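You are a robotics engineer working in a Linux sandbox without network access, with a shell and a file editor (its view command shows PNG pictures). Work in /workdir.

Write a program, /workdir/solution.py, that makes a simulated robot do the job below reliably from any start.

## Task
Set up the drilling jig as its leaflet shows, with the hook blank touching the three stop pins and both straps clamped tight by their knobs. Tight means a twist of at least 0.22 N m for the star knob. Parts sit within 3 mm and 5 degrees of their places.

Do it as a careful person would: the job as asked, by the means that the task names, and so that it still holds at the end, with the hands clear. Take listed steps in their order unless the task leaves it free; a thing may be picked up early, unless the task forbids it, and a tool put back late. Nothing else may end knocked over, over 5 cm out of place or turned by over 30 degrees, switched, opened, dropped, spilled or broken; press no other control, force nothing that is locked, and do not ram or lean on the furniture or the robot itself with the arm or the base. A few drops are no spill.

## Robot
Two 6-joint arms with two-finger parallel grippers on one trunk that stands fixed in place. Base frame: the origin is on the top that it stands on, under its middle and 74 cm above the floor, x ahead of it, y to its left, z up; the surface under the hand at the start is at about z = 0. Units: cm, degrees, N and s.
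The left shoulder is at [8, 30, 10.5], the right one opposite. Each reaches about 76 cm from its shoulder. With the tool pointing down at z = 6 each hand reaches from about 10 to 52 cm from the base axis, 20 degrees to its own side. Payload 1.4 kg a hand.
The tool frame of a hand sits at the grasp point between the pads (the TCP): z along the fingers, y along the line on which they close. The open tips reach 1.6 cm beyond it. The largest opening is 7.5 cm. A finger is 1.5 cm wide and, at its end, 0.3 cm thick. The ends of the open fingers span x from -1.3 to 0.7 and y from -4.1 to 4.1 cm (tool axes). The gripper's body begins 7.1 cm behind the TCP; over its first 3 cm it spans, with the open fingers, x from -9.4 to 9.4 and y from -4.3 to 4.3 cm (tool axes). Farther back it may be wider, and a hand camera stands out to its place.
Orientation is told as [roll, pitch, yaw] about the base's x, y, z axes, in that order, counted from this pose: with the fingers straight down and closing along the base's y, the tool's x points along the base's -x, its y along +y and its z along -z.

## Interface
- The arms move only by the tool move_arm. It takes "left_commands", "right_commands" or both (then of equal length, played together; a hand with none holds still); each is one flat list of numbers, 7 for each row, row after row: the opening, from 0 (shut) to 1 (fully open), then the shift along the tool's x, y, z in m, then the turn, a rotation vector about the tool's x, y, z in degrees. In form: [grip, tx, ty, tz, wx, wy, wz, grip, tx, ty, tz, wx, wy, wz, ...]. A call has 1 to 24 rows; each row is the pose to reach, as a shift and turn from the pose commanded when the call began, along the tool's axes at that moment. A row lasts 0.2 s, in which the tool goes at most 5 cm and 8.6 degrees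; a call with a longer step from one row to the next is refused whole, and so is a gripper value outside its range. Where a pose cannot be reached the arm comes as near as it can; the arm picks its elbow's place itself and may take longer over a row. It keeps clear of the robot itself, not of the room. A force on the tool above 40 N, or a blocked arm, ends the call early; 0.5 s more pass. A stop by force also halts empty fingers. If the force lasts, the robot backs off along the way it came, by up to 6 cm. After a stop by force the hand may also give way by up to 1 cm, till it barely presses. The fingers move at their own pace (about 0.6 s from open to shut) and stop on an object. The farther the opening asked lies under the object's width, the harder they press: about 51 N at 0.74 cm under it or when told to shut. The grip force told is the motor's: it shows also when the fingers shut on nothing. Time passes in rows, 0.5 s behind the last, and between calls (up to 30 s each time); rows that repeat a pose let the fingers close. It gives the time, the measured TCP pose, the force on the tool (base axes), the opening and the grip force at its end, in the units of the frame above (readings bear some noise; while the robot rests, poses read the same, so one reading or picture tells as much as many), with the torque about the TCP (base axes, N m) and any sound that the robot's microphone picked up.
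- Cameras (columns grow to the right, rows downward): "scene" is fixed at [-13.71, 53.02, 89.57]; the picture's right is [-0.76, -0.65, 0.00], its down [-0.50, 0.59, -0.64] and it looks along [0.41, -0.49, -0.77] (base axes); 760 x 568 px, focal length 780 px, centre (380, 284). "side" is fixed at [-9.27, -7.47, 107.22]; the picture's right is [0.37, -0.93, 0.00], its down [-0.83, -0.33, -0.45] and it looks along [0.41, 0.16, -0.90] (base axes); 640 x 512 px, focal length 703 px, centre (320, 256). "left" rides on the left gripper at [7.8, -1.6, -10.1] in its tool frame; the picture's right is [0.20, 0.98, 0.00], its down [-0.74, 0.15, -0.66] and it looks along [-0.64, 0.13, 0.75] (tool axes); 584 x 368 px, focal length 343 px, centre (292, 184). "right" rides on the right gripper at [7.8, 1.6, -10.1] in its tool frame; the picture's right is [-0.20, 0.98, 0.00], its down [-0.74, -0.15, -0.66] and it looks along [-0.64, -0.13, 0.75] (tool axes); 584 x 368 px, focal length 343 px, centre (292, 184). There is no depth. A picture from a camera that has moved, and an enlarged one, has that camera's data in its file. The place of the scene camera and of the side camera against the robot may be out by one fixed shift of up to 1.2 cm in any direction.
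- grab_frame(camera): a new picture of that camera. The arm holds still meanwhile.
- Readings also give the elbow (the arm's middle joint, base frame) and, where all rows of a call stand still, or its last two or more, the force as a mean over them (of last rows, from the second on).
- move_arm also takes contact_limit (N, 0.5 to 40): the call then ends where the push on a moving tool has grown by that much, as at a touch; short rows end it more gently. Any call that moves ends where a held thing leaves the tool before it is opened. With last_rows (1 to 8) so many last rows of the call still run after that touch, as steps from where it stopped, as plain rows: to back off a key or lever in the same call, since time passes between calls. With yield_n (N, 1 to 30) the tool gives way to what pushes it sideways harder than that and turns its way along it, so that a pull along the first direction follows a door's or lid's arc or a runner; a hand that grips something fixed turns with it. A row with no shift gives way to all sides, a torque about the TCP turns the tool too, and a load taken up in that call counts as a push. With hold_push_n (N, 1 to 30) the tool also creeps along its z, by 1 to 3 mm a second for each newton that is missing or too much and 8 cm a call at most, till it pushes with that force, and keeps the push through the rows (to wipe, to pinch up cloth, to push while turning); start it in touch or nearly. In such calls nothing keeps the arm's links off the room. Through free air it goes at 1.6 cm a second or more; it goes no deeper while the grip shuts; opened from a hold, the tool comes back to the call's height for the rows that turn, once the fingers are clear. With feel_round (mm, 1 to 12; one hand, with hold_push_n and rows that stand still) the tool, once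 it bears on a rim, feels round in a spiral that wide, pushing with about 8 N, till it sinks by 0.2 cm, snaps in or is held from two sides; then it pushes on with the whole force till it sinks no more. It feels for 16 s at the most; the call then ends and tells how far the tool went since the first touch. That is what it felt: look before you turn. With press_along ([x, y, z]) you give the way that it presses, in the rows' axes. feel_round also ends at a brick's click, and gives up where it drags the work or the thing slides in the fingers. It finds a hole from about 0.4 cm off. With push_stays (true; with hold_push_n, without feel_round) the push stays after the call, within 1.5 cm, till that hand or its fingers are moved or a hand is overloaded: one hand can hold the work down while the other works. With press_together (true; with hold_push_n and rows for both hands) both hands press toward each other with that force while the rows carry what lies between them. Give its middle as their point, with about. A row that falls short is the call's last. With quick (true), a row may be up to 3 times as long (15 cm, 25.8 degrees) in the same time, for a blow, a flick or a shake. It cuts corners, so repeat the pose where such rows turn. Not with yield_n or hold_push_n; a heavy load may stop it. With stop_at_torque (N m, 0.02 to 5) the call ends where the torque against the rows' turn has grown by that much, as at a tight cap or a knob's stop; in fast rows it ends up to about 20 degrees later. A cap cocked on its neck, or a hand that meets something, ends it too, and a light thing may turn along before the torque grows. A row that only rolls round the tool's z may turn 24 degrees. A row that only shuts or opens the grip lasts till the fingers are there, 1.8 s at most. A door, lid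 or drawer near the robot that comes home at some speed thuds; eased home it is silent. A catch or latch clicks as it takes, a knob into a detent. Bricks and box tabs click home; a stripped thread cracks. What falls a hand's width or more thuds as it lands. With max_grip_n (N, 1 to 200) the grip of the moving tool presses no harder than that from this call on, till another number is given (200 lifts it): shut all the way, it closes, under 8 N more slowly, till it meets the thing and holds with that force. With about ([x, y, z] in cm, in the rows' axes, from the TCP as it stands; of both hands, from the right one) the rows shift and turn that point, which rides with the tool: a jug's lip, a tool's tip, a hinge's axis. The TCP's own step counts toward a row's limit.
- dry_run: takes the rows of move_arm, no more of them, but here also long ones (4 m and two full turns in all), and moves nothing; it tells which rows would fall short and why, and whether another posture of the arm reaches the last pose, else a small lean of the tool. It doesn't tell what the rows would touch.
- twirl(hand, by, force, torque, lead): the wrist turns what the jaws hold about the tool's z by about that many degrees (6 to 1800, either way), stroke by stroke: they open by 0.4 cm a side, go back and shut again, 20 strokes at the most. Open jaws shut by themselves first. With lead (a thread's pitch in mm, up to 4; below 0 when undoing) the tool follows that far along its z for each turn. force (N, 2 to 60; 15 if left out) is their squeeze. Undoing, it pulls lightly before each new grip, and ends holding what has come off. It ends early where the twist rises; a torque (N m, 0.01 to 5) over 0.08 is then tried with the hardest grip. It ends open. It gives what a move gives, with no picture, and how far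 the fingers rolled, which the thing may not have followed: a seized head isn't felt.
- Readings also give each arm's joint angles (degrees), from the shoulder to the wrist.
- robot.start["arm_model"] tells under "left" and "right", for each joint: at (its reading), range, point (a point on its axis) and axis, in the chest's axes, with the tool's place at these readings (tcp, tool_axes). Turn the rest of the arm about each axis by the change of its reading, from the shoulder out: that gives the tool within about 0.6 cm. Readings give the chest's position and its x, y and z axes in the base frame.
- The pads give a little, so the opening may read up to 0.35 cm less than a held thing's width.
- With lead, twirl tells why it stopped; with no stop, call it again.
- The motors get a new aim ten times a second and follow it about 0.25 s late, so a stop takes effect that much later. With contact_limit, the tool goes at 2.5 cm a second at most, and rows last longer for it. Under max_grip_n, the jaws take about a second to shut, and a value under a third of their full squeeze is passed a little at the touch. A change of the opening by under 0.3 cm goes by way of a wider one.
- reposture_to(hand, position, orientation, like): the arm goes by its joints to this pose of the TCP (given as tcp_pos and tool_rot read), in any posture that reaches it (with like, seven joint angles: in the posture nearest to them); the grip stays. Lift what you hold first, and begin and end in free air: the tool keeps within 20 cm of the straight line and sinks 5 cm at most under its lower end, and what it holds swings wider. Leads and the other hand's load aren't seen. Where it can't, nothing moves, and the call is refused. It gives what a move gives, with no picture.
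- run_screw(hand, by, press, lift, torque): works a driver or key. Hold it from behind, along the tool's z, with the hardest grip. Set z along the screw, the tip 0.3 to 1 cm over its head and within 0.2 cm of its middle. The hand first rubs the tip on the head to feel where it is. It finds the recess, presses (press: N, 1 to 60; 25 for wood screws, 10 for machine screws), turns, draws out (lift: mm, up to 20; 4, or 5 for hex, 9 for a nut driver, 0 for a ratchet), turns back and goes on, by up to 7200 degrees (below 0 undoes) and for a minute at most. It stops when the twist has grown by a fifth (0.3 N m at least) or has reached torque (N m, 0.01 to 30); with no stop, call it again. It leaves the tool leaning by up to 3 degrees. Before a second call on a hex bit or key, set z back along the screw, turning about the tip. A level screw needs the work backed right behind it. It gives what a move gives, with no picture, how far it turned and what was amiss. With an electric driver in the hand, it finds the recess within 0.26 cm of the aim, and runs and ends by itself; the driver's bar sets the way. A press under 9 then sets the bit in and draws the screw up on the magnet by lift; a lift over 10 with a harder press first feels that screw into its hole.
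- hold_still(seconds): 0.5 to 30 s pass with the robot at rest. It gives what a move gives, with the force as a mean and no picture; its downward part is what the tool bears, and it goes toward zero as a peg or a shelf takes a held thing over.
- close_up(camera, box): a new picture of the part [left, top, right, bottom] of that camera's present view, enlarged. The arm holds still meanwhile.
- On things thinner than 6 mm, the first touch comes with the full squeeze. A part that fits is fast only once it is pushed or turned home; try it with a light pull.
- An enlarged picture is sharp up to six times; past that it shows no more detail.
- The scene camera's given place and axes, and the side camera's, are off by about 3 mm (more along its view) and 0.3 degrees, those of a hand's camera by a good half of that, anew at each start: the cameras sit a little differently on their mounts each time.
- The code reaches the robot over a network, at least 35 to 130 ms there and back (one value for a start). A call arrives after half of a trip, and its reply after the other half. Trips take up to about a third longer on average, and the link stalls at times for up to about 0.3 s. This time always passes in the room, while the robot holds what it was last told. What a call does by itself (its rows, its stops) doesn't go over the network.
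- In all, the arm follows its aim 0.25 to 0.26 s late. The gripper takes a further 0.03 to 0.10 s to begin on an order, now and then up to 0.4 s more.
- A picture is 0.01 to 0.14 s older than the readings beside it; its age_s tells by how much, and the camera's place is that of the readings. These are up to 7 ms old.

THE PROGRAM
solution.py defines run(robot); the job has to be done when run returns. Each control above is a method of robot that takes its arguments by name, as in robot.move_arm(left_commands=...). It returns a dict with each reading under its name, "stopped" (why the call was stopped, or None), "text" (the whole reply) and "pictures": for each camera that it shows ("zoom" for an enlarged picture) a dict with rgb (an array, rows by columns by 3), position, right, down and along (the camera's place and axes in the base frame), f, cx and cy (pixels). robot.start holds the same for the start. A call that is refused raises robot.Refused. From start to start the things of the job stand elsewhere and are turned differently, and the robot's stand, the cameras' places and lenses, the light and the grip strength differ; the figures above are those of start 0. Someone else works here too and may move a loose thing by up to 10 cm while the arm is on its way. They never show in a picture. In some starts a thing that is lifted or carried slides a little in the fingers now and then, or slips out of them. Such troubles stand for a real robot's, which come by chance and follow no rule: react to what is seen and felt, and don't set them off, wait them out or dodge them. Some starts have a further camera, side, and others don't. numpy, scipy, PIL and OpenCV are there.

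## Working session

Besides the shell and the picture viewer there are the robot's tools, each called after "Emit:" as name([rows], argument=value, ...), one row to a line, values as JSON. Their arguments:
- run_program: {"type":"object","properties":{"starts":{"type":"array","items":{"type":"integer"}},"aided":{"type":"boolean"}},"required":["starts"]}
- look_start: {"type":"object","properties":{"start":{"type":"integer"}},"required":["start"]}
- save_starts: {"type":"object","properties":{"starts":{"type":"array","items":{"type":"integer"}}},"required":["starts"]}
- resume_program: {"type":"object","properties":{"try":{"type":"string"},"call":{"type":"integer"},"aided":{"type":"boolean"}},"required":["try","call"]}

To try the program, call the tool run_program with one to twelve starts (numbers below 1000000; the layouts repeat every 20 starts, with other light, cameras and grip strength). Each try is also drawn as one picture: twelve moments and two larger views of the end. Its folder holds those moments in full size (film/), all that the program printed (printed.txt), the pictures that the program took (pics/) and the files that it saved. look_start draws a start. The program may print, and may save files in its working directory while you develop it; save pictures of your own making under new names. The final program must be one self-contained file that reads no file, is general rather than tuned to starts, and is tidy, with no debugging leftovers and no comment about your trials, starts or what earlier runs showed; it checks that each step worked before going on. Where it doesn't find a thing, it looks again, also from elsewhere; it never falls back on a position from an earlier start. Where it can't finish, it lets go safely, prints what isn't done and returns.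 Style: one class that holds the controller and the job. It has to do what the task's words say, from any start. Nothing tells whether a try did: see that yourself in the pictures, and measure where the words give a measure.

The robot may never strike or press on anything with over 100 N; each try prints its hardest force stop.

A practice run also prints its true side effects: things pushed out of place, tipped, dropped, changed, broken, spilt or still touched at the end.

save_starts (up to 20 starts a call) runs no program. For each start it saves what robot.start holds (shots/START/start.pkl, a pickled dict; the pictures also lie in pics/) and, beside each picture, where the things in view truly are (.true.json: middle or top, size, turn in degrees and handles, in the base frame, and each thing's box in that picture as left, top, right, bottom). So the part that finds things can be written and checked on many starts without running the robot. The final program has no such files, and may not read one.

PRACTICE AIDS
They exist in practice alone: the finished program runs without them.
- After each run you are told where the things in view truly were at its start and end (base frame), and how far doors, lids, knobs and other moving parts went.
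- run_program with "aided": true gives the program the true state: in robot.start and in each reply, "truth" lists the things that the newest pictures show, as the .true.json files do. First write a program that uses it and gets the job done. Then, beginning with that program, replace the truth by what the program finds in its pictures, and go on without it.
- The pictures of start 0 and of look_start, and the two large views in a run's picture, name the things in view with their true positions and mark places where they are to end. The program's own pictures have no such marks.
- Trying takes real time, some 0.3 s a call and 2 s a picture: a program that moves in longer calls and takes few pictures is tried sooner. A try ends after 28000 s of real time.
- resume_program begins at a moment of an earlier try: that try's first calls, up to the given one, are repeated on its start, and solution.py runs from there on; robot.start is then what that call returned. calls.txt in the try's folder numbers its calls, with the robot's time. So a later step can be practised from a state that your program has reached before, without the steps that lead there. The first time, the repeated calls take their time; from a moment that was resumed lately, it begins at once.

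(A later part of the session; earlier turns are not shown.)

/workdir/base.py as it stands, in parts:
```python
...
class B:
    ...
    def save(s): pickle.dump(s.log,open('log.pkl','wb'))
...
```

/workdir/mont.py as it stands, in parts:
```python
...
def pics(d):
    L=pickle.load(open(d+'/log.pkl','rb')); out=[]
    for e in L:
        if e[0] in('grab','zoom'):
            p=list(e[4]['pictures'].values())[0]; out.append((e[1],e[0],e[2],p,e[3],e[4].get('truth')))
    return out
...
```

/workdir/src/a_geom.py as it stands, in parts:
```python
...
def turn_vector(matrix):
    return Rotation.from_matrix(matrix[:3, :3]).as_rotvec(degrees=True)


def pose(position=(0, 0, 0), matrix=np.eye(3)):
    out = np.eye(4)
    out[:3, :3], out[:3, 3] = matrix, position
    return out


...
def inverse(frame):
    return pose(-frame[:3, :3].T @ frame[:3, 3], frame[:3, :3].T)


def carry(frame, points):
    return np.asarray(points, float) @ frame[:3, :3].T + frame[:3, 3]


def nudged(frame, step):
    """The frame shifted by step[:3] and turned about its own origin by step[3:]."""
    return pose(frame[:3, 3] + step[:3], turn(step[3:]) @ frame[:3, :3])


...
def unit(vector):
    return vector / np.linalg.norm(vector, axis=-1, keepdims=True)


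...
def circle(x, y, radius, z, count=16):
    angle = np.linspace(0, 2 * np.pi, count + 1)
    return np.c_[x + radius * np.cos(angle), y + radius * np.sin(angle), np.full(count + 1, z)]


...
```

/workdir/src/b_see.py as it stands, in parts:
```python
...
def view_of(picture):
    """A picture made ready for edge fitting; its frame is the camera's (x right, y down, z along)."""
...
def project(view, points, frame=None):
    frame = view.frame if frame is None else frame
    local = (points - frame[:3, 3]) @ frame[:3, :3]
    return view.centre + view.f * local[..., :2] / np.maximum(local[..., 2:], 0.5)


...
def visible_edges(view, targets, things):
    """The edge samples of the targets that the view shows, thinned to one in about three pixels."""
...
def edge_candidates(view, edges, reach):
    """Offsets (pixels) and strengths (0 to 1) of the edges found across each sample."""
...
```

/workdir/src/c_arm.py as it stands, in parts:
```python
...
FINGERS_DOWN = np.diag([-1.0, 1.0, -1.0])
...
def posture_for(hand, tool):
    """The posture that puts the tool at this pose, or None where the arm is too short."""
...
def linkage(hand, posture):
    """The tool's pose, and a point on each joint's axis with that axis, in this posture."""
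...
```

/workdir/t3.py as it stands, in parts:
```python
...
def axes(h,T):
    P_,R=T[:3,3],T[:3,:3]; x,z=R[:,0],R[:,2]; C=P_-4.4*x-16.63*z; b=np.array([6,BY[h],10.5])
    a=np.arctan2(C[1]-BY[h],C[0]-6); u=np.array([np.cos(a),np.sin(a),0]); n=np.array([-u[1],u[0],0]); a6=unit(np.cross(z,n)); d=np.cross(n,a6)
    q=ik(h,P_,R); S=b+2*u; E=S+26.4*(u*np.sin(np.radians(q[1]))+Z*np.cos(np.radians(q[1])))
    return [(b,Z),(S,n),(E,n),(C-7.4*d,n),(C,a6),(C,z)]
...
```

View /workdir/tmp/a.png

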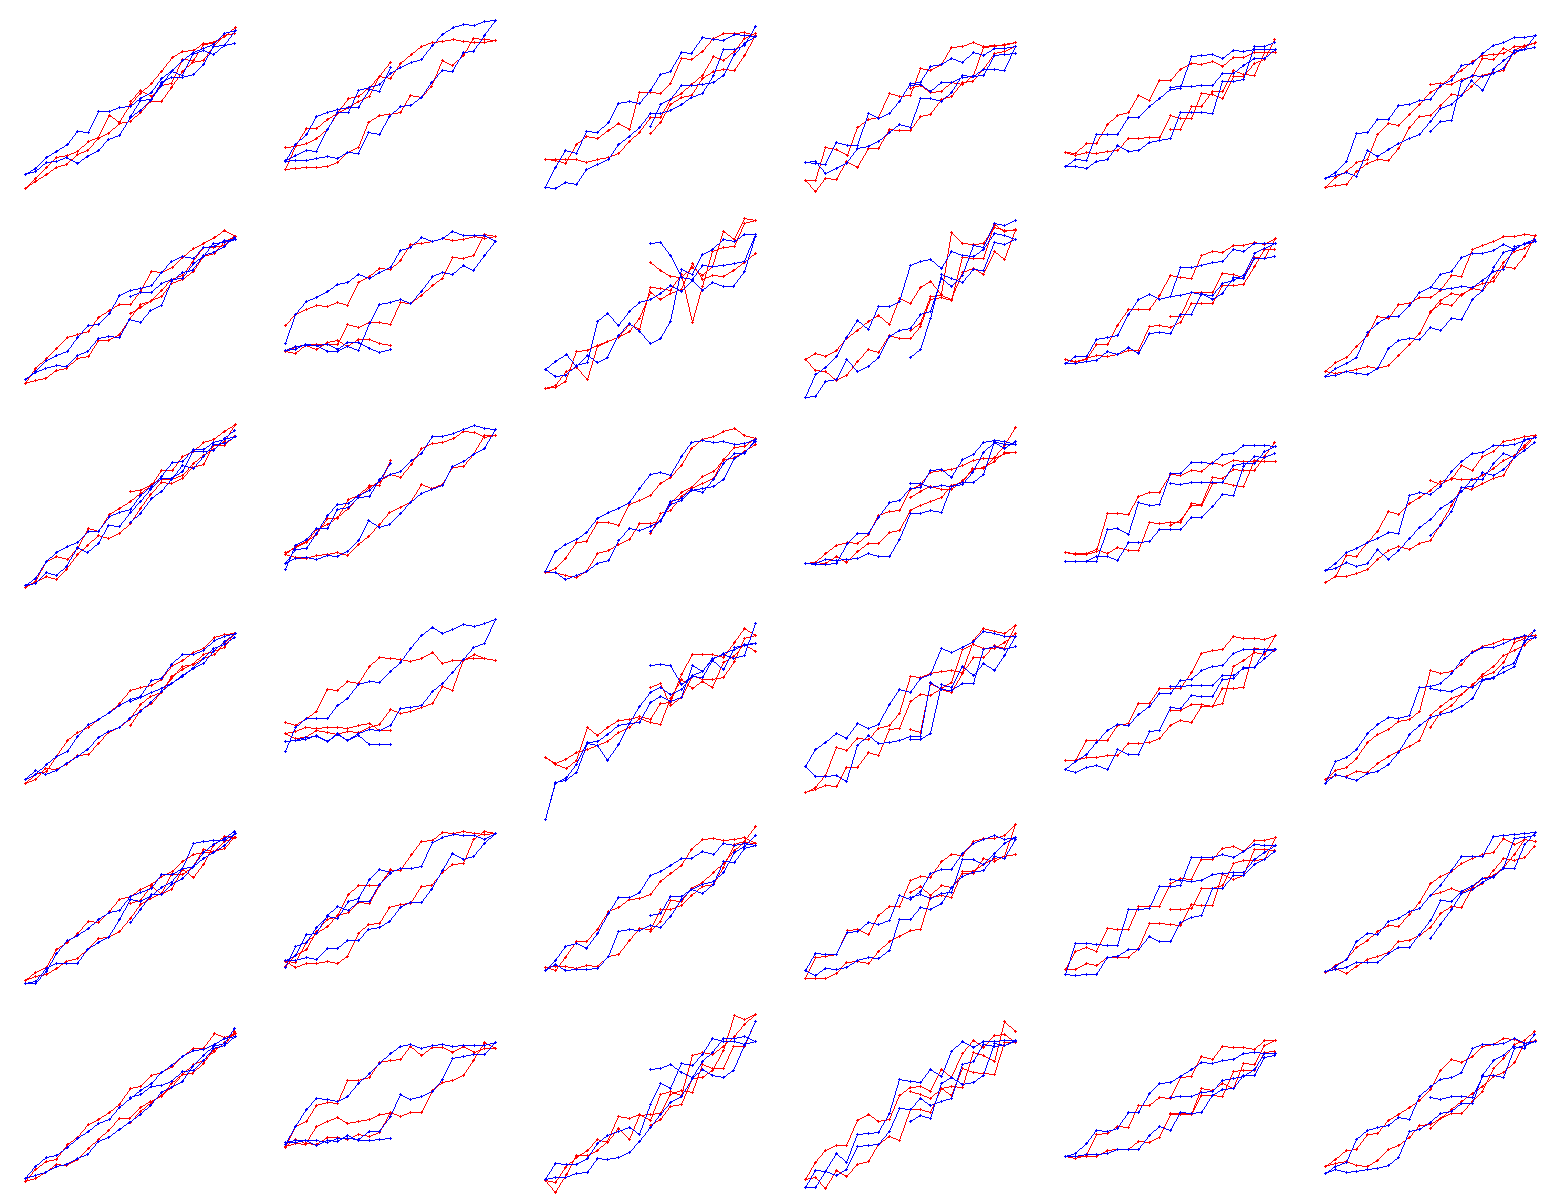

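```bash
cd /workdir && cat > dev.py <<'E'
import pickle,sys,time,glob,json,os
from PIL import Image, ImageDraw
def mont(ims,cols,fn,labels=None):
    w=max(i.shape[1] for i in ims); h=max(i.shape[0] for i in ims)
    W=Image.new('RGB',(w*cols,h*((len(ims)+cols-1)//cols))); D=ImageDraw.Draw(W)
    for i,im in enumerate(ims):
        W.paste(Image.fromarray(np.ascontiguousarray(im)),((i%cols)*w,(i//cols)*h))
        if labels: D.text(((i%cols)*w+3,(i//cols)*h+3),str(labels[i]),fill=(255,255,0))
    W.save(fn)
def start(s): return pickle.load(open(f'/workdir/shots/{s}/start.pkl','rb'))
def reading(r,h): return pose(r[h+'_tcp_pos'],Rotation.from_euler('xyz',r[h+'_tool_rot'],degrees=True).as_matrix()@FINGERS_DOWN)
def bright(rgb,s=1,gam=0.7): return cv2.resize((255*(np.asarray(rgb,float)/255)**gam).astype(np.uint8),None,fx=s,fy=s,interpolation=cv2.INTER_CUBIC)
def overlay(view,targets,things,s=2,gam=0.7):
    e=visible_edges(view,targets,things); im=bright(view.rgb,s,gam)
    for (u,v) in (e.pixels+.5)*s-.5: cv2.circle(im,(int(round(u*16)),int(round(v*16))),10,(0,255,0),-1,cv2.LINE_AA,4)
    return im
E
cat > t5.py <<'E'
exec(''.join(open(f).read() for f in ['src/a_geom.py','src/b_see.py','src/c_arm.py','dev.py']))
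ims=[]
for s,cam,h in [(9,'scene','left'),(13,'scene','right'),(15,'scene','right'),(8,'scene','left'),(0,'side','left'),(18,'scene','right'),(9,'scene','right'),(16,'scene','left'),(14,'scene','left')]:
    st=start(s); v=view_of(st['pictures'][cam]); ch=linkage(h,posture_for(h,reading(st,h)))
    c=project(v,ch.points[4]); sc=np.linalg.norm(ch.points[4]-v.frame[:3,3])/v.f*11
    M=np.array([[sc,0,280-sc*c[0]],[0,sc,230-sc*c[1]]]); im=cv2.warpAffine(bright(v.rgb,1,0.6),M,(560,520),flags=cv2.INTER_CUBIC)
    P=lambda p: tuple(np.round(M@np.r_[project(v,np.array(p,float)),1]).astype(int))
    pts=list(ch.points[:5])+[ch.points[4]+16.63*ch.axes[5],ch.tool[:3,3]]
    for a,b in zip(pts[:-1],pts[1:]): cv2.line(im,P(a),P(b),(0,255,0),1)
    for k in range(-5,13): cv2.circle(im,P(ch.points[4]+k*ch.axes[4]),2 if k%5 else 4,(255,0,0),-1)
    for k in range(-5,6): cv2.circle(im,P(ch.points[3]+k*ch.axes[3]),2 if k%5 else 4,(255,255,0),-1)
    for x in (-9.4,9.4):
      for z in (-7.1,-10.1):
        cv2.line(im,P(carry(ch.tool,(x,-4.3,z))),P(carry(ch.tool,(x,4.3,z))),(255,0,255),1)
    ims.append(im)
mont(ims,3,'tmp/a.png')
E
python3 t5.py
```

```text
(no output)
```

View /workdir/tmp/a.png

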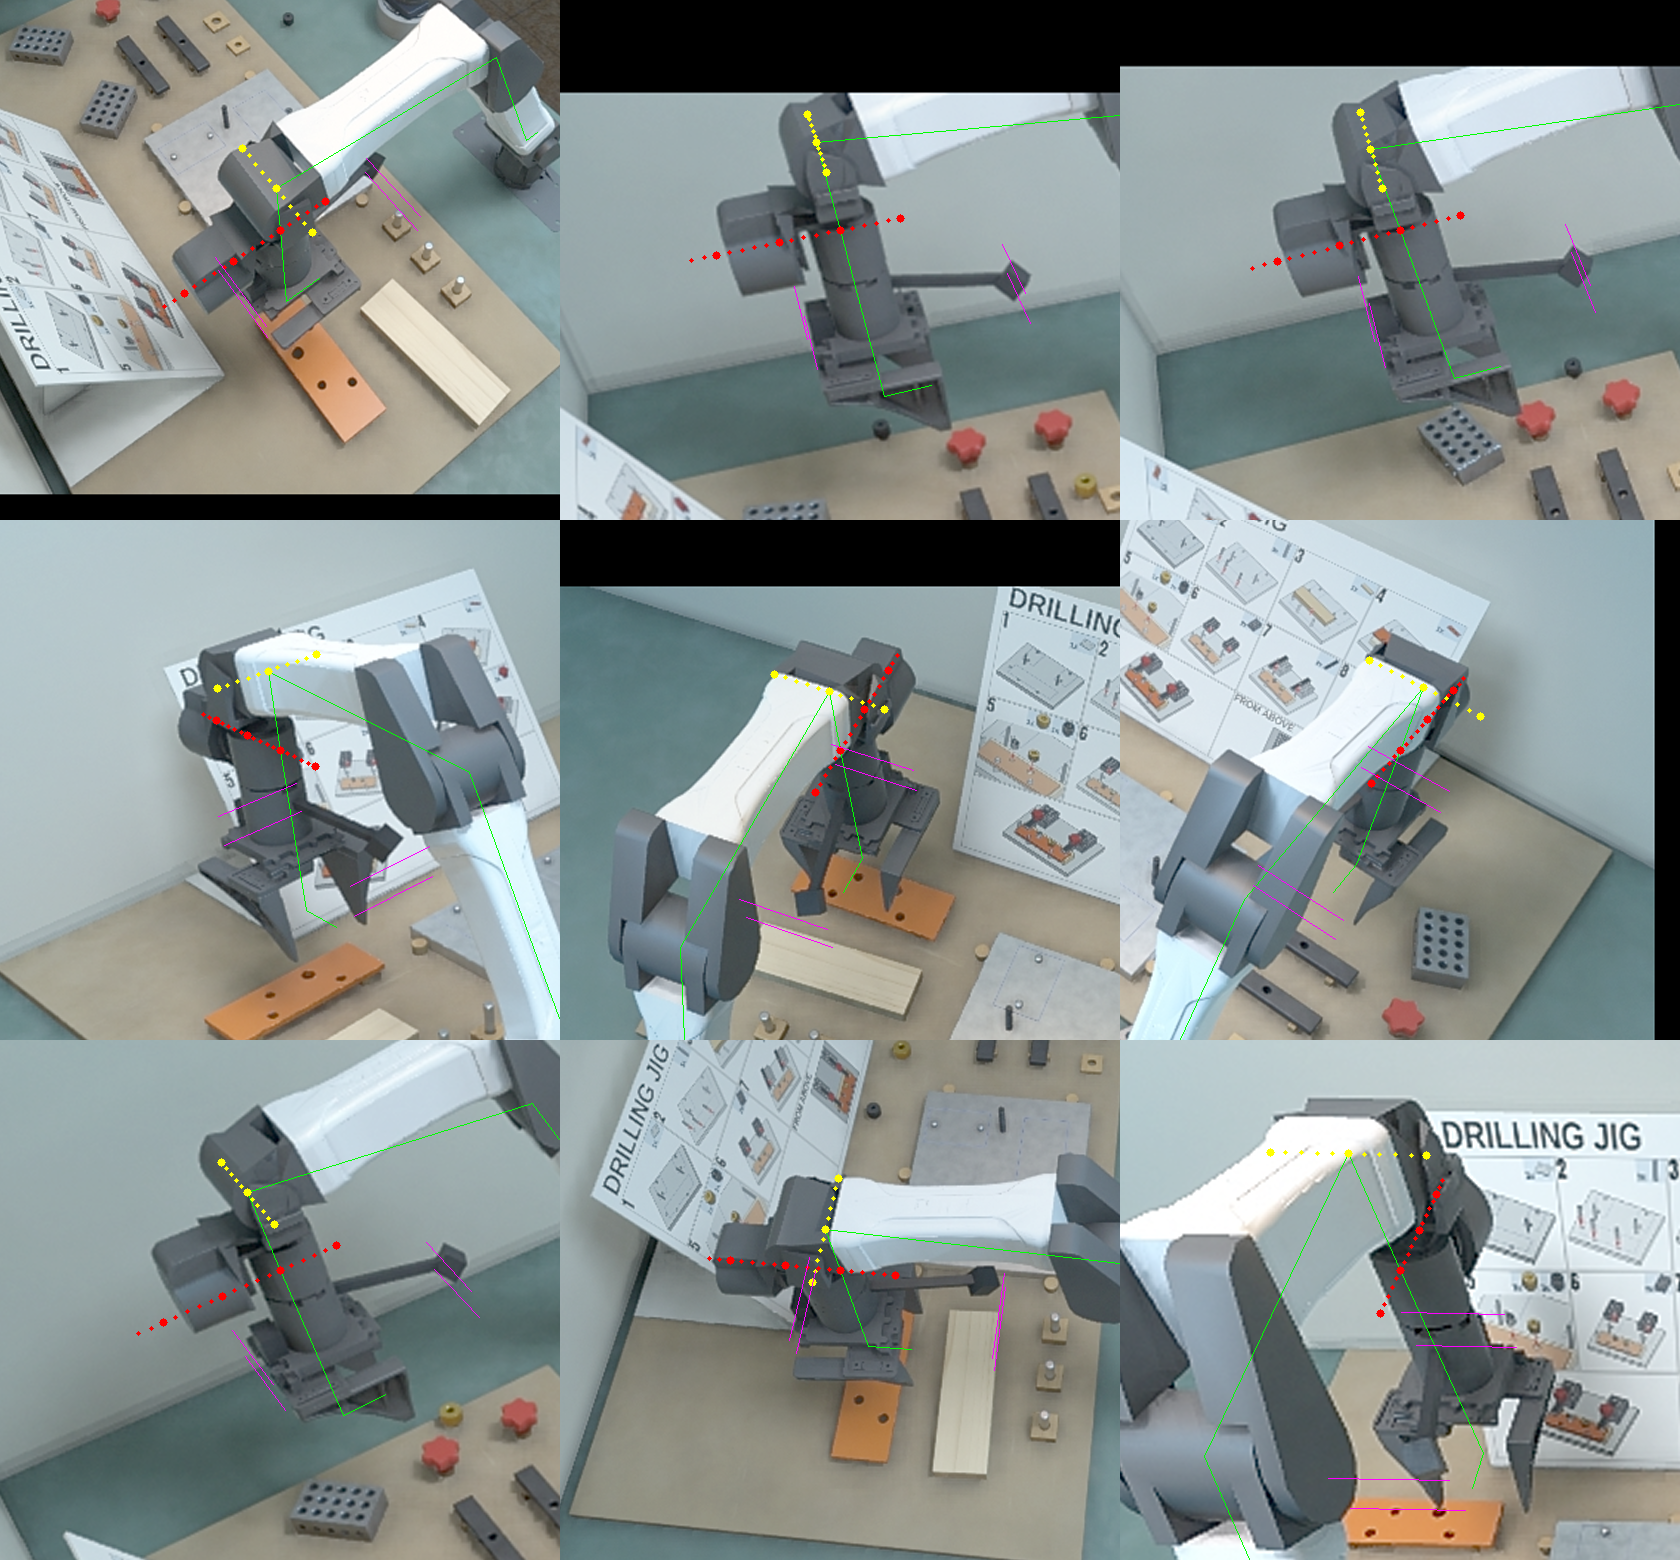

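```bash
cd /workdir && cat > t6.py <<'E'
exec(''.join(open(f).read() for f in ['src/a_geom.py','src/b_see.py','src/c_arm.py','dev.py']))
# finger tips in the start pictures
ims=[]
for h in ('left','right'):
  for s in (0,1,2,3,4,5):
    st=start(s); v=view_of(st['pictures'][h]); T=reading(st,h); M=inverse(T)@v.frame
    im=bright(v.rgb,2,0.6); w=st[h+'_grip_width']
    for sd in(-1,1):
        for p in [(0.6,0,1.65),(-.55,0,1.65),(.6,.25,1.65),(.6,0,-.9),(.6,.72,-.9),(-2.55,0,-.9),(.6,0,-5),(.6,2.42,-5),(-5.6,0,-5)]:
            u=project(v,carry(T,(p[0],sd*(w/2+p[1]),p[2]))); cv2.circle(im,tuple(((u+.5)*2).astype(int)),2,(0,255,0),-1)
    print(h,s,M[:3,3].round(2),turn_vector(M).round(2),v.f,w)
    if s<3: ims.append(im[200:])
mont([ims[i] for i in (0,3,1,4,2,5)],2,'tmp/a.png')
E
python3 t6.py
```

```text
left 0 [  7.79  -1.61 -10.13] [-34.24 -27.92  74.79] 343.4 7.49
left 1 [  7.76  -1.56 -10.13] [-34.36 -27.83  74.68] 343.4 7.51
left 2 [  7.75  -1.64 -10.14] [-34.27 -27.94  74.68] 343.4 7.55
left 3 [  7.76  -1.63 -10.13] [-34.34 -27.92  74.69] 343.4 7.5
left 4 [  7.71  -1.56 -10.16] [-34.26 -27.91  74.71] 343.4 7.5
left 5 [  7.79  -1.62 -10.08] [-34.3  -27.94  74.69] 343.4 7.48
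right 0 [  7.81   1.49 -10.09] [-29.49 -36.17  96.89] 343.4 7.51
right 1 [  7.75   1.7  -10.1 ] [-29.56 -36.16  96.76] 343.4 7.51
right 2 [  7.74   1.52 -10.08] [-29.42 -36.3   96.79] 343.4 7.51
right 3 [  7.85   1.53 -10.08] [-29.5  -36.16  96.75] 343.4 7.51
right 4 [  7.7    1.67 -10.08] [-29.49 -36.26  96.84] 343.4 7.5
right 5 [  7.64   1.65 -10.07] [-29.44 -36.19  96.82] 343.4 7.49
```

View /workdir/tmp/a.png

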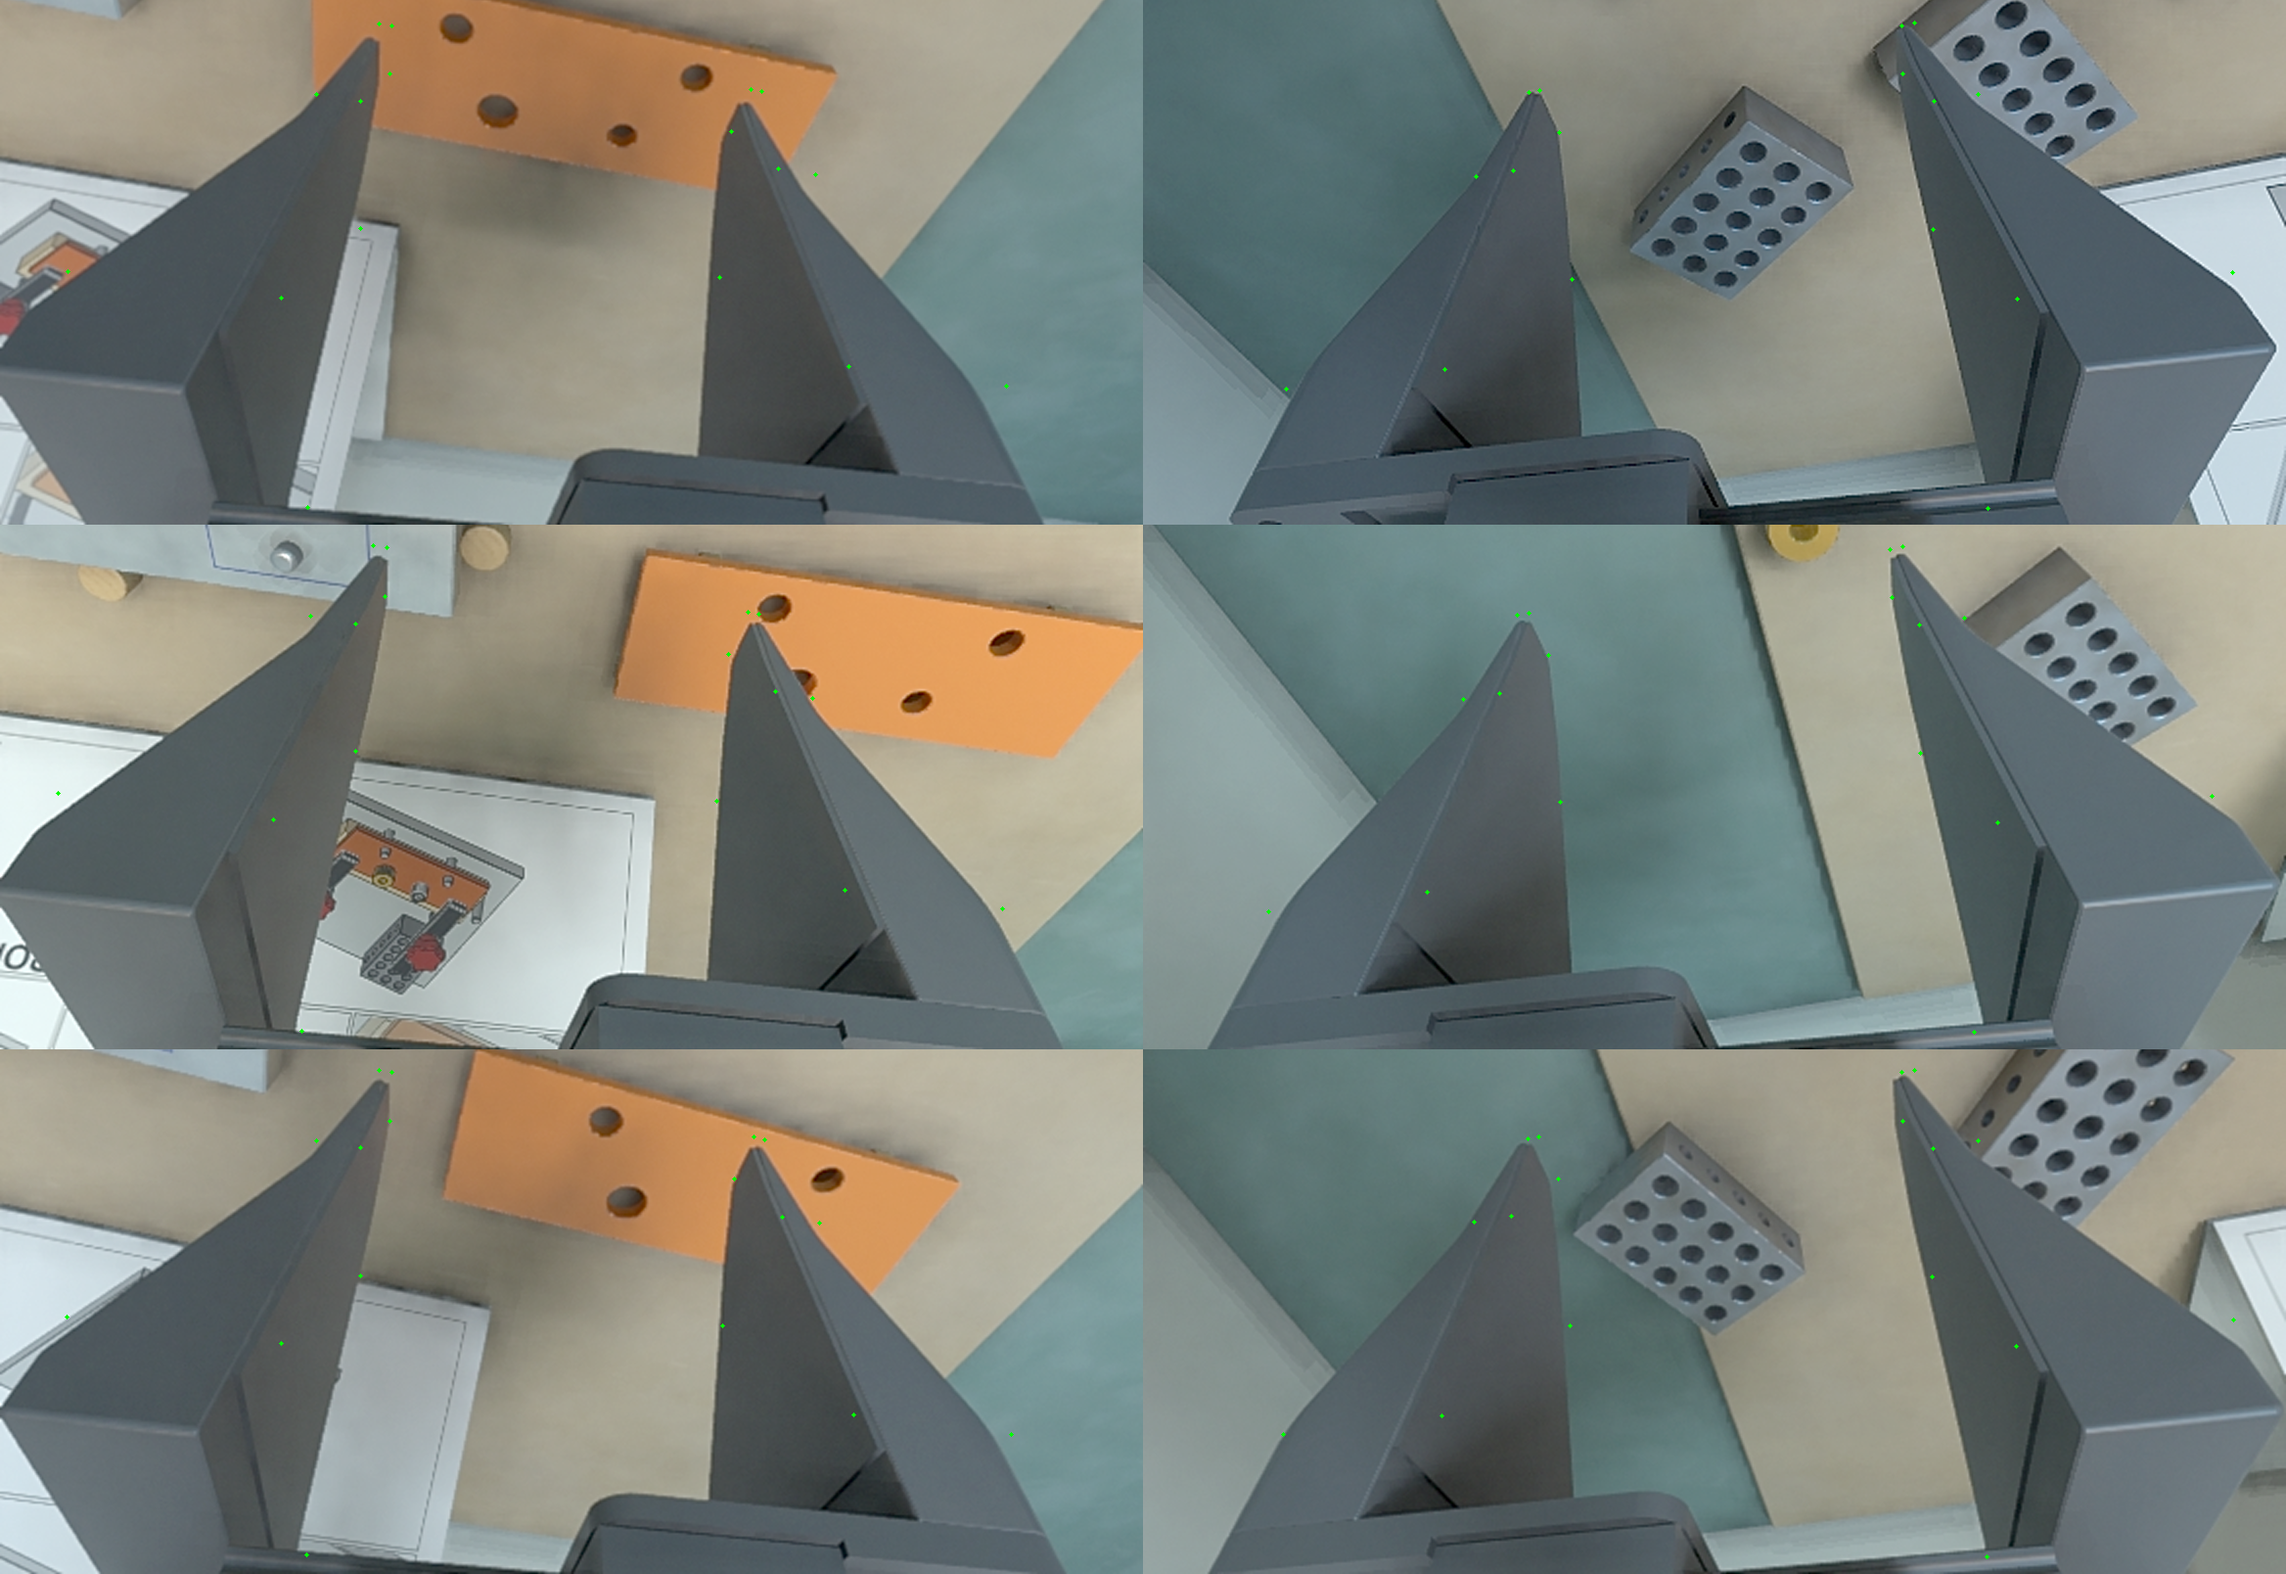

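```bash
cd /workdir && cat > t7.py <<'E'
exec(''.join(open(f).read() for f in ['src/a_geom.py','src/b_see.py','src/c_arm.py','dev.py']))
from mont import pics
for run in ('003','004'):
  P=pics(f'runs/{run}_start0')
  for h in ('left','right'):
    A=[]
    for q in P:
        if q[0]==h and q[1]=='grab':
            v=view_of(q[3]); M=inverse(reading(q[4],h))@v.frame; A.append(np.r_[M[:3,3],turn_vector(M),q[3].get('age_s',0),q[4][h+'_grip_width']])
    A=np.array(A); print(run,h,A.mean(0).round(3),A.std(0).round(3))
print(A.round(2)); print({k:v for k,v in q[3].items() if k!='rgb'})
for h in ('left','right'):
    A=[]
    for s in range(20):
        st=start(s); M=inverse(reading(st,h))@view_of(st['pictures'][h]).frame; A.append(np.r_[M[:3,3],turn_vector(M),st['pictures'][h]['f']])
    A=np.array(A); print(h,A.mean(0).round(3),A.std(0).round(3))
E
python3 t7.py
```

```text
003 left [ 7.7570e+00 -1.6540e+00 -1.0147e+01 -3.4312e+01 -2.7923e+01  7.4775e+01
  3.5000e-02  7.4900e+00] [0.034 0.018 0.021 0.038 0.049 0.056 0.01  0.   ]
003 right [ 7.8260e+00  1.5150e+00 -1.0073e+01 -2.9455e+01 -3.6225e+01  9.6883e+01
  3.7000e-02  7.5100e+00] [0.019 0.009 0.025 0.044 0.04  0.039 0.009 0.   ]
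004 left [ 7.7630e+00 -1.6480e+00 -1.0121e+01 -3.4325e+01 -2.7954e+01  7.4764e+01
  3.7000e-02  7.4900e+00] [0.037 0.021 0.013 0.048 0.046 0.043 0.009 0.   ]
004 right [ 7.8470e+00  1.5440e+00 -1.0083e+01 -2.9509e+01 -3.6181e+01  9.6888e+01
  3.4000e-02  6.2810e+00] [0.028 0.048 0.014 0.08  0.052 0.074 0.01  2.464]
[[ 7.810e+00  1.520e+00 -1.005e+01 -2.946e+01 -3.616e+01  9.694e+01
   2.000e-02  7.510e+00]
 [ 7.890e+00  1.520e+00 -1.009e+01 -2.971e+01 -3.606e+01  9.666e+01
   3.000e-02  7.510e+00]
 [ 7.810e+00  1.520e+00 -1.010e+01 -2.953e+01 -3.613e+01  9.697e+01
   5.000e-02  7.510e+00]
 [ 7.880e+00  1.640e+00 -1.008e+01 -2.958e+01 -3.617e+01  9.692e+01
   4.000e-02  7.510e+00]
 [ 7.860e+00  1.560e+00 -1.007e+01 -2.954e+01 -3.622e+01  9.694e+01
   3.000e-02  7.510e+00]
 [ 7.860e+00  1.570e+00 -1.009e+01 -2.949e+01 -3.619e+01  9.683e+01
   5.000e-02  7.510e+00]
 [ 7.860e+00  1.520e+00 -1.011e+01 -2.950e+01 -3.609e+01  9.689e+01
   2.000e-02  7.510e+00]
 [ 7.880e+00  1.600e+00 -1.008e+01 -2.956e+01 -3.625e+01  9.689e+01
   4.000e-02  7.510e+00]
 [ 7.820e+00  1.500e+00 -1.009e+01 -2.945e+01 -3.621e+01  9.688e+01
   2.000e-02  7.510e+00]
 [ 7.880e+00  1.650e+00 -1.008e+01 -2.957e+01 -3.620e+01  9.686e+01
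   4.000e-02  7.510e+00]
 [ 7.830e+00  1.520e+00 -1.010e+01 -2.945e+01 -3.623e+01  9.696e+01
   2.000e-02  7.510e+00]
 [ 7.830e+00  1.500e+00 -1.007e+01 -2.946e+01 -3.621e+01  9.690e+01
   3.000e-02  3.820e+00]
 [ 7.830e+00  1.520e+00 -1.007e+01 -2.941e+01 -3.622e+01  9.691e+01
   3.000e-02  1.500e+00]
 [ 7.830e+00  1.500e+00 -1.007e+01 -2.941e+01 -3.620e+01  9.689e+01
   4.000e-02  0.000e+00]]
{'position': array([ 16.98, -18.5 ,  20.18]), 'right': array([0.1902, 0.9817, 0.0058]), 'down': array([ 0.7381, -0.1468,  0.6586]), 'along': array([ 0.6474, -0.121 , -0.7525]), 'f': 1027.3, 'cx': 290.5, 'cy': 281.2, 'age_s': 0.029}
left [  7.772  -1.604 -10.131 -34.341 -27.938  74.688 343.4  ] [0.032 0.033 0.018 0.061 0.088 0.049 0.   ]
right [  7.762   1.626 -10.087 -29.503 -36.222  96.807 343.4  ] [0.084 0.078 0.017 0.052 0.091 0.049 0.   ]
```

```bash
cd /workdir && cat > t8.py <<'E'
exec(''.join(open(f).read() for f in ['src/a_geom.py','src/b_see.py','src/c_arm.py','dev.py']))
MOUNT={h:pose((7.78,s*1.6,-10.11),Rotation.from_matrix(np.array([(-s*.203,.979,0),(-.7389,-s*.153,-.656),(-.6425,-s*.133,.7546)]).T).as_matrix()) for h,s in(('left',-1),('right',1))}
for h in MOUNT: print(turn_vector(MOUNT[h]))
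names='tipz near near5 far far5 t0 knee tk t5 in'.split(); p=np.array([1.5,.6,.6,-.55,-5.6,.25,-.9,.72,2.42,0.])
def pts(p,w):
    tz,nx,n5,fx,f5,t0,kz,tk,t5,iy=p; nk=nx+(n5-nx)*(tz-kz)/(tz+5); out=[]
    for sd in(-1,1):
        segs=[((nx,t0,tz),(nk,tk,kz),8),((nk,tk,kz),(n5,t5,-5),14),((fx,0,tz),(f5,0,-5),16),((nx,0,tz),(fx,0,tz),4),((nx,0,tz),(nx,t0,tz),2),((nx,0,tz),(n5,0,-5),10)]
        for a,b,n in segs:
            a,b=np.array(a),np.array(b)
            for k in range(n):
                u=(k+.5)/n*(0.8 if b[2]==-5 else 1); P=a+u*(b-a); Q=P+.01*(b-a)
                out.append([(P[0],sd*(w/2+iy+P[1]),P[2]),(Q[0],sd*(w/2+iy+Q[1]),Q[2])])
    return np.array(out)
V=[]
for s in range(20):
    st=start(s)
    for h in MOUNT: V.append((h,view_of(st['pictures'][h]),7.5))
off=np.zeros((len(V),6))
for width in (6,4,3,2,1.5,1,1,0.8,0.8):
    N=len(p)+6*len(V); H=np.zeros((N,N)); g=np.zeros(N); sup=[]
    for i,(h,v,w) in enumerate(V):
        def px(p,o): return project(v,pts(p,w)[:,0],nudged(MOUNT[h],o))
        P=pts(p,w); F=nudged(MOUNT[h],off[i]); u=project(v,P[:,0],F); al=unit(project(v,P[:,1],F)-u)
        e=Record(pixels=u,along=al,normals=al[:,::-1]*(-1,1),painted=np.zeros(len(u),bool))
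        o,st=edge_candidates(v,e,int(2.5*width+2)); b=st**2*np.exp(-.5*(o/width)**2); t=b.sum(1); aim=(b*o).sum(1)/(t+1e-9); wt=t/(t+.15)/max(width,1)**2
        J=np.zeros((len(u),N))
        for k in range(len(p)): J[:,k]=((px(p+np.eye(len(p))[k]*1e-3,off[i])-u)*e.normals).sum(1)*1e3
        for k in range(6): J[:,len(p)+6*i+k]=((px(p,off[i]+np.eye(6)[k]*1e-3)-u)*e.normals).sum(1)*1e3
        H+=J.T@(J*wt[:,None]); g+=J.T@(wt*aim); sup.append(((st*np.exp(-.5*o**2)).max(1)))
    pr=np.r_[np.full(len(p),1.),np.tile([1/.1**2]*3+[1/.15**2]*3,len(V))]
    d=np.linalg.solve(H+np.diag(pr),g-pr*np.r_[np.zeros(len(p)),off.ravel()]); p=p+d[:len(p)]; off+=d[len(p):].reshape(-1,6)
    print(width,dict(zip(names,p.round(3).tolist())),np.mean(sup).round(2))
print(off[::2].mean(0).round(2),off[1::2].mean(0).round(2),off.std(0).round(2)); print(off[:12].round(2)); print(np.mean(sup,0).round(1))
ims=[]
for i in (0,1,6,7):
    h,v,w=V[i]; im=bright(v.rgb,3,.6)
    for u in project(v,pts(p,w)[:,0],nudged(MOUNT[h],off[i])): cv2.circle(im,tuple(((u+.5)*3).astype(int)),2,(0,255,0),-1)
    ims.append(im[300:900,300:1450])
mont(ims,2,'tmp/a.png')
E
python3 t8.py
```

```text
[-34.31618627 -27.93595698  74.70680229]
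[-29.47538416 -36.20719971  96.83024022]
6 {'tipz': 1.566, 'near': 0.518, 'near5': 0.802, 'far': -0.954, 'far5': -5.667, 't0': 0.134, 'knee': -1.125, 'tk': 0.629, 't5': 2.102, 'in': 0.07} 0.27
4 {'tipz': 1.66, 'near': 0.475, 'near5': 0.869, 'far': -1.013, 'far5': -5.633, 't0': 0.142, 'knee': -1.316, 'tk': 0.652, 't5': 1.957, 'in': 0.094} 0.45
3 {'tipz': 1.685, 'near': 0.457, 'near5': 0.9, 'far': -0.962, 'far5': -5.589, 't0': 0.204, 'knee': -1.352, 'tk': 0.65, 't5': 1.919, 'in': 0.089} 0.61
2 {'tipz': 1.715, 'near': 0.434, 'near5': 0.908, 'far': -0.92, 'far5': -5.575, 't0': 0.25, 'knee': -1.293, 'tk': 0.64, 't5': 1.908, 'in': 0.086} 0.69
1.5 {'tipz': 1.736, 'near': 0.421, 'near5': 0.903, 'far': -0.902, 'far5': -5.578, 't0': 0.265, 'knee': -1.264, 'tk': 0.641, 't5': 1.912, 'in': 0.086} 0.73
1 {'tipz': 1.796, 'near': 0.386, 'near5': 0.869, 'far': -0.931, 'far5': -5.644, 't0': 0.273, 'knee': -1.216, 'tk': 0.647, 't5': 1.933, 'in': 0.1} 0.76
1 {'tipz': 1.786, 'near': 0.391, 'near5': 0.874, 'far': -0.916, 'far5': -5.624, 't0': 0.275, 'knee': -1.221, 'tk': 0.649, 't5': 1.932, 'in': 0.096} 0.78
0.8 {'tipz': 1.748, 'near': 0.414, 'near5': 0.875, 'far': -0.892, 'far5': -5.579, 't0': 0.274, 'knee': -1.237, 'tk': 0.651, 't5': 1.942, 'in': 0.084} 0.78
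0.8 {'tipz': 1.721, 'near': 0.431, 'near5': 0.879, 'far': -0.873, 'far5': -5.545, 't0': 0.273, 'knee': -1.251, 'tk': 0.653, 't5': 1.946, 'in': 0.076} 0.78
[ 0.02  0.04  0.    0.29  0.04 -0.13] [-0.02 -0.02 -0.   -0.26 -0.04  0.09] [0.13 0.1  0.13 0.29 0.08 0.12]
[[ 0.23  0.16 -0.03  0.14  0.19 -0.14]
 [ 0.14 -0.03 -0.24 -0.26 -0.1   0.14]
 [ 0.09  0.03  0.    0.33 -0.01 -0.13]
 [ 0.02  0.07 -0.04 -0.37  0.02  0.07]
 [ 0.08  0.01 -0.04  0.34  0.06 -0.14]
 [-0.    0.04 -0.02 -0.27 -0.07  0.07]
 [ 0.16 -0.01 -0.07  0.37  0.07 -0.14]
 [-0.08 -0.08  0.24 -0.24 -0.03  0.09]
 [ 0.14 -0.05 -0.22  0.31  0.01 -0.15]
 [-0.14 -0.05  0.16 -0.28 -0.07  0.1 ]
 [-0.08  0.17 -0.25  0.28 -0.11 -0.26]
 [ 0.08 -0.04 -0.13 -0.29  0.    0.11]]
[0.8 0.8 0.8 0.8 0.9 0.9 0.9 0.9 0.8 0.8 0.8 0.8 0.9 0.9 0.9 0.9 0.9 0.9
 0.9 0.9 0.9 0.9 0.7 0.8 0.8 0.8 0.6 0.7 0.7 0.8 0.9 0.9 0.9 0.9 0.8 0.8
 0.7 0.6 0.9 0.9 0.9 0.8 0.9 0.8 0.4 0.4 0.4 0.4 0.4 0.5 0.4 0.3 0.2 0.2
 0.8 0.8 0.9 0.9 0.9 0.9 0.9 0.9 0.9 0.9 0.9 1.  0.9 0.9 1.  1.  0.9 1.
 1.  0.9 1.  0.9 0.6 0.7 0.8 0.8 0.8 0.8 0.9 0.9 1.  1.  0.9 0.9 0.8 0.8
 0.7 0.7 0.9 0.9 0.9 0.8 0.8 0.8 0.4 0.6 0.6 0.5 0.6 0.7 0.8 0.7 0.6 0.5]
```

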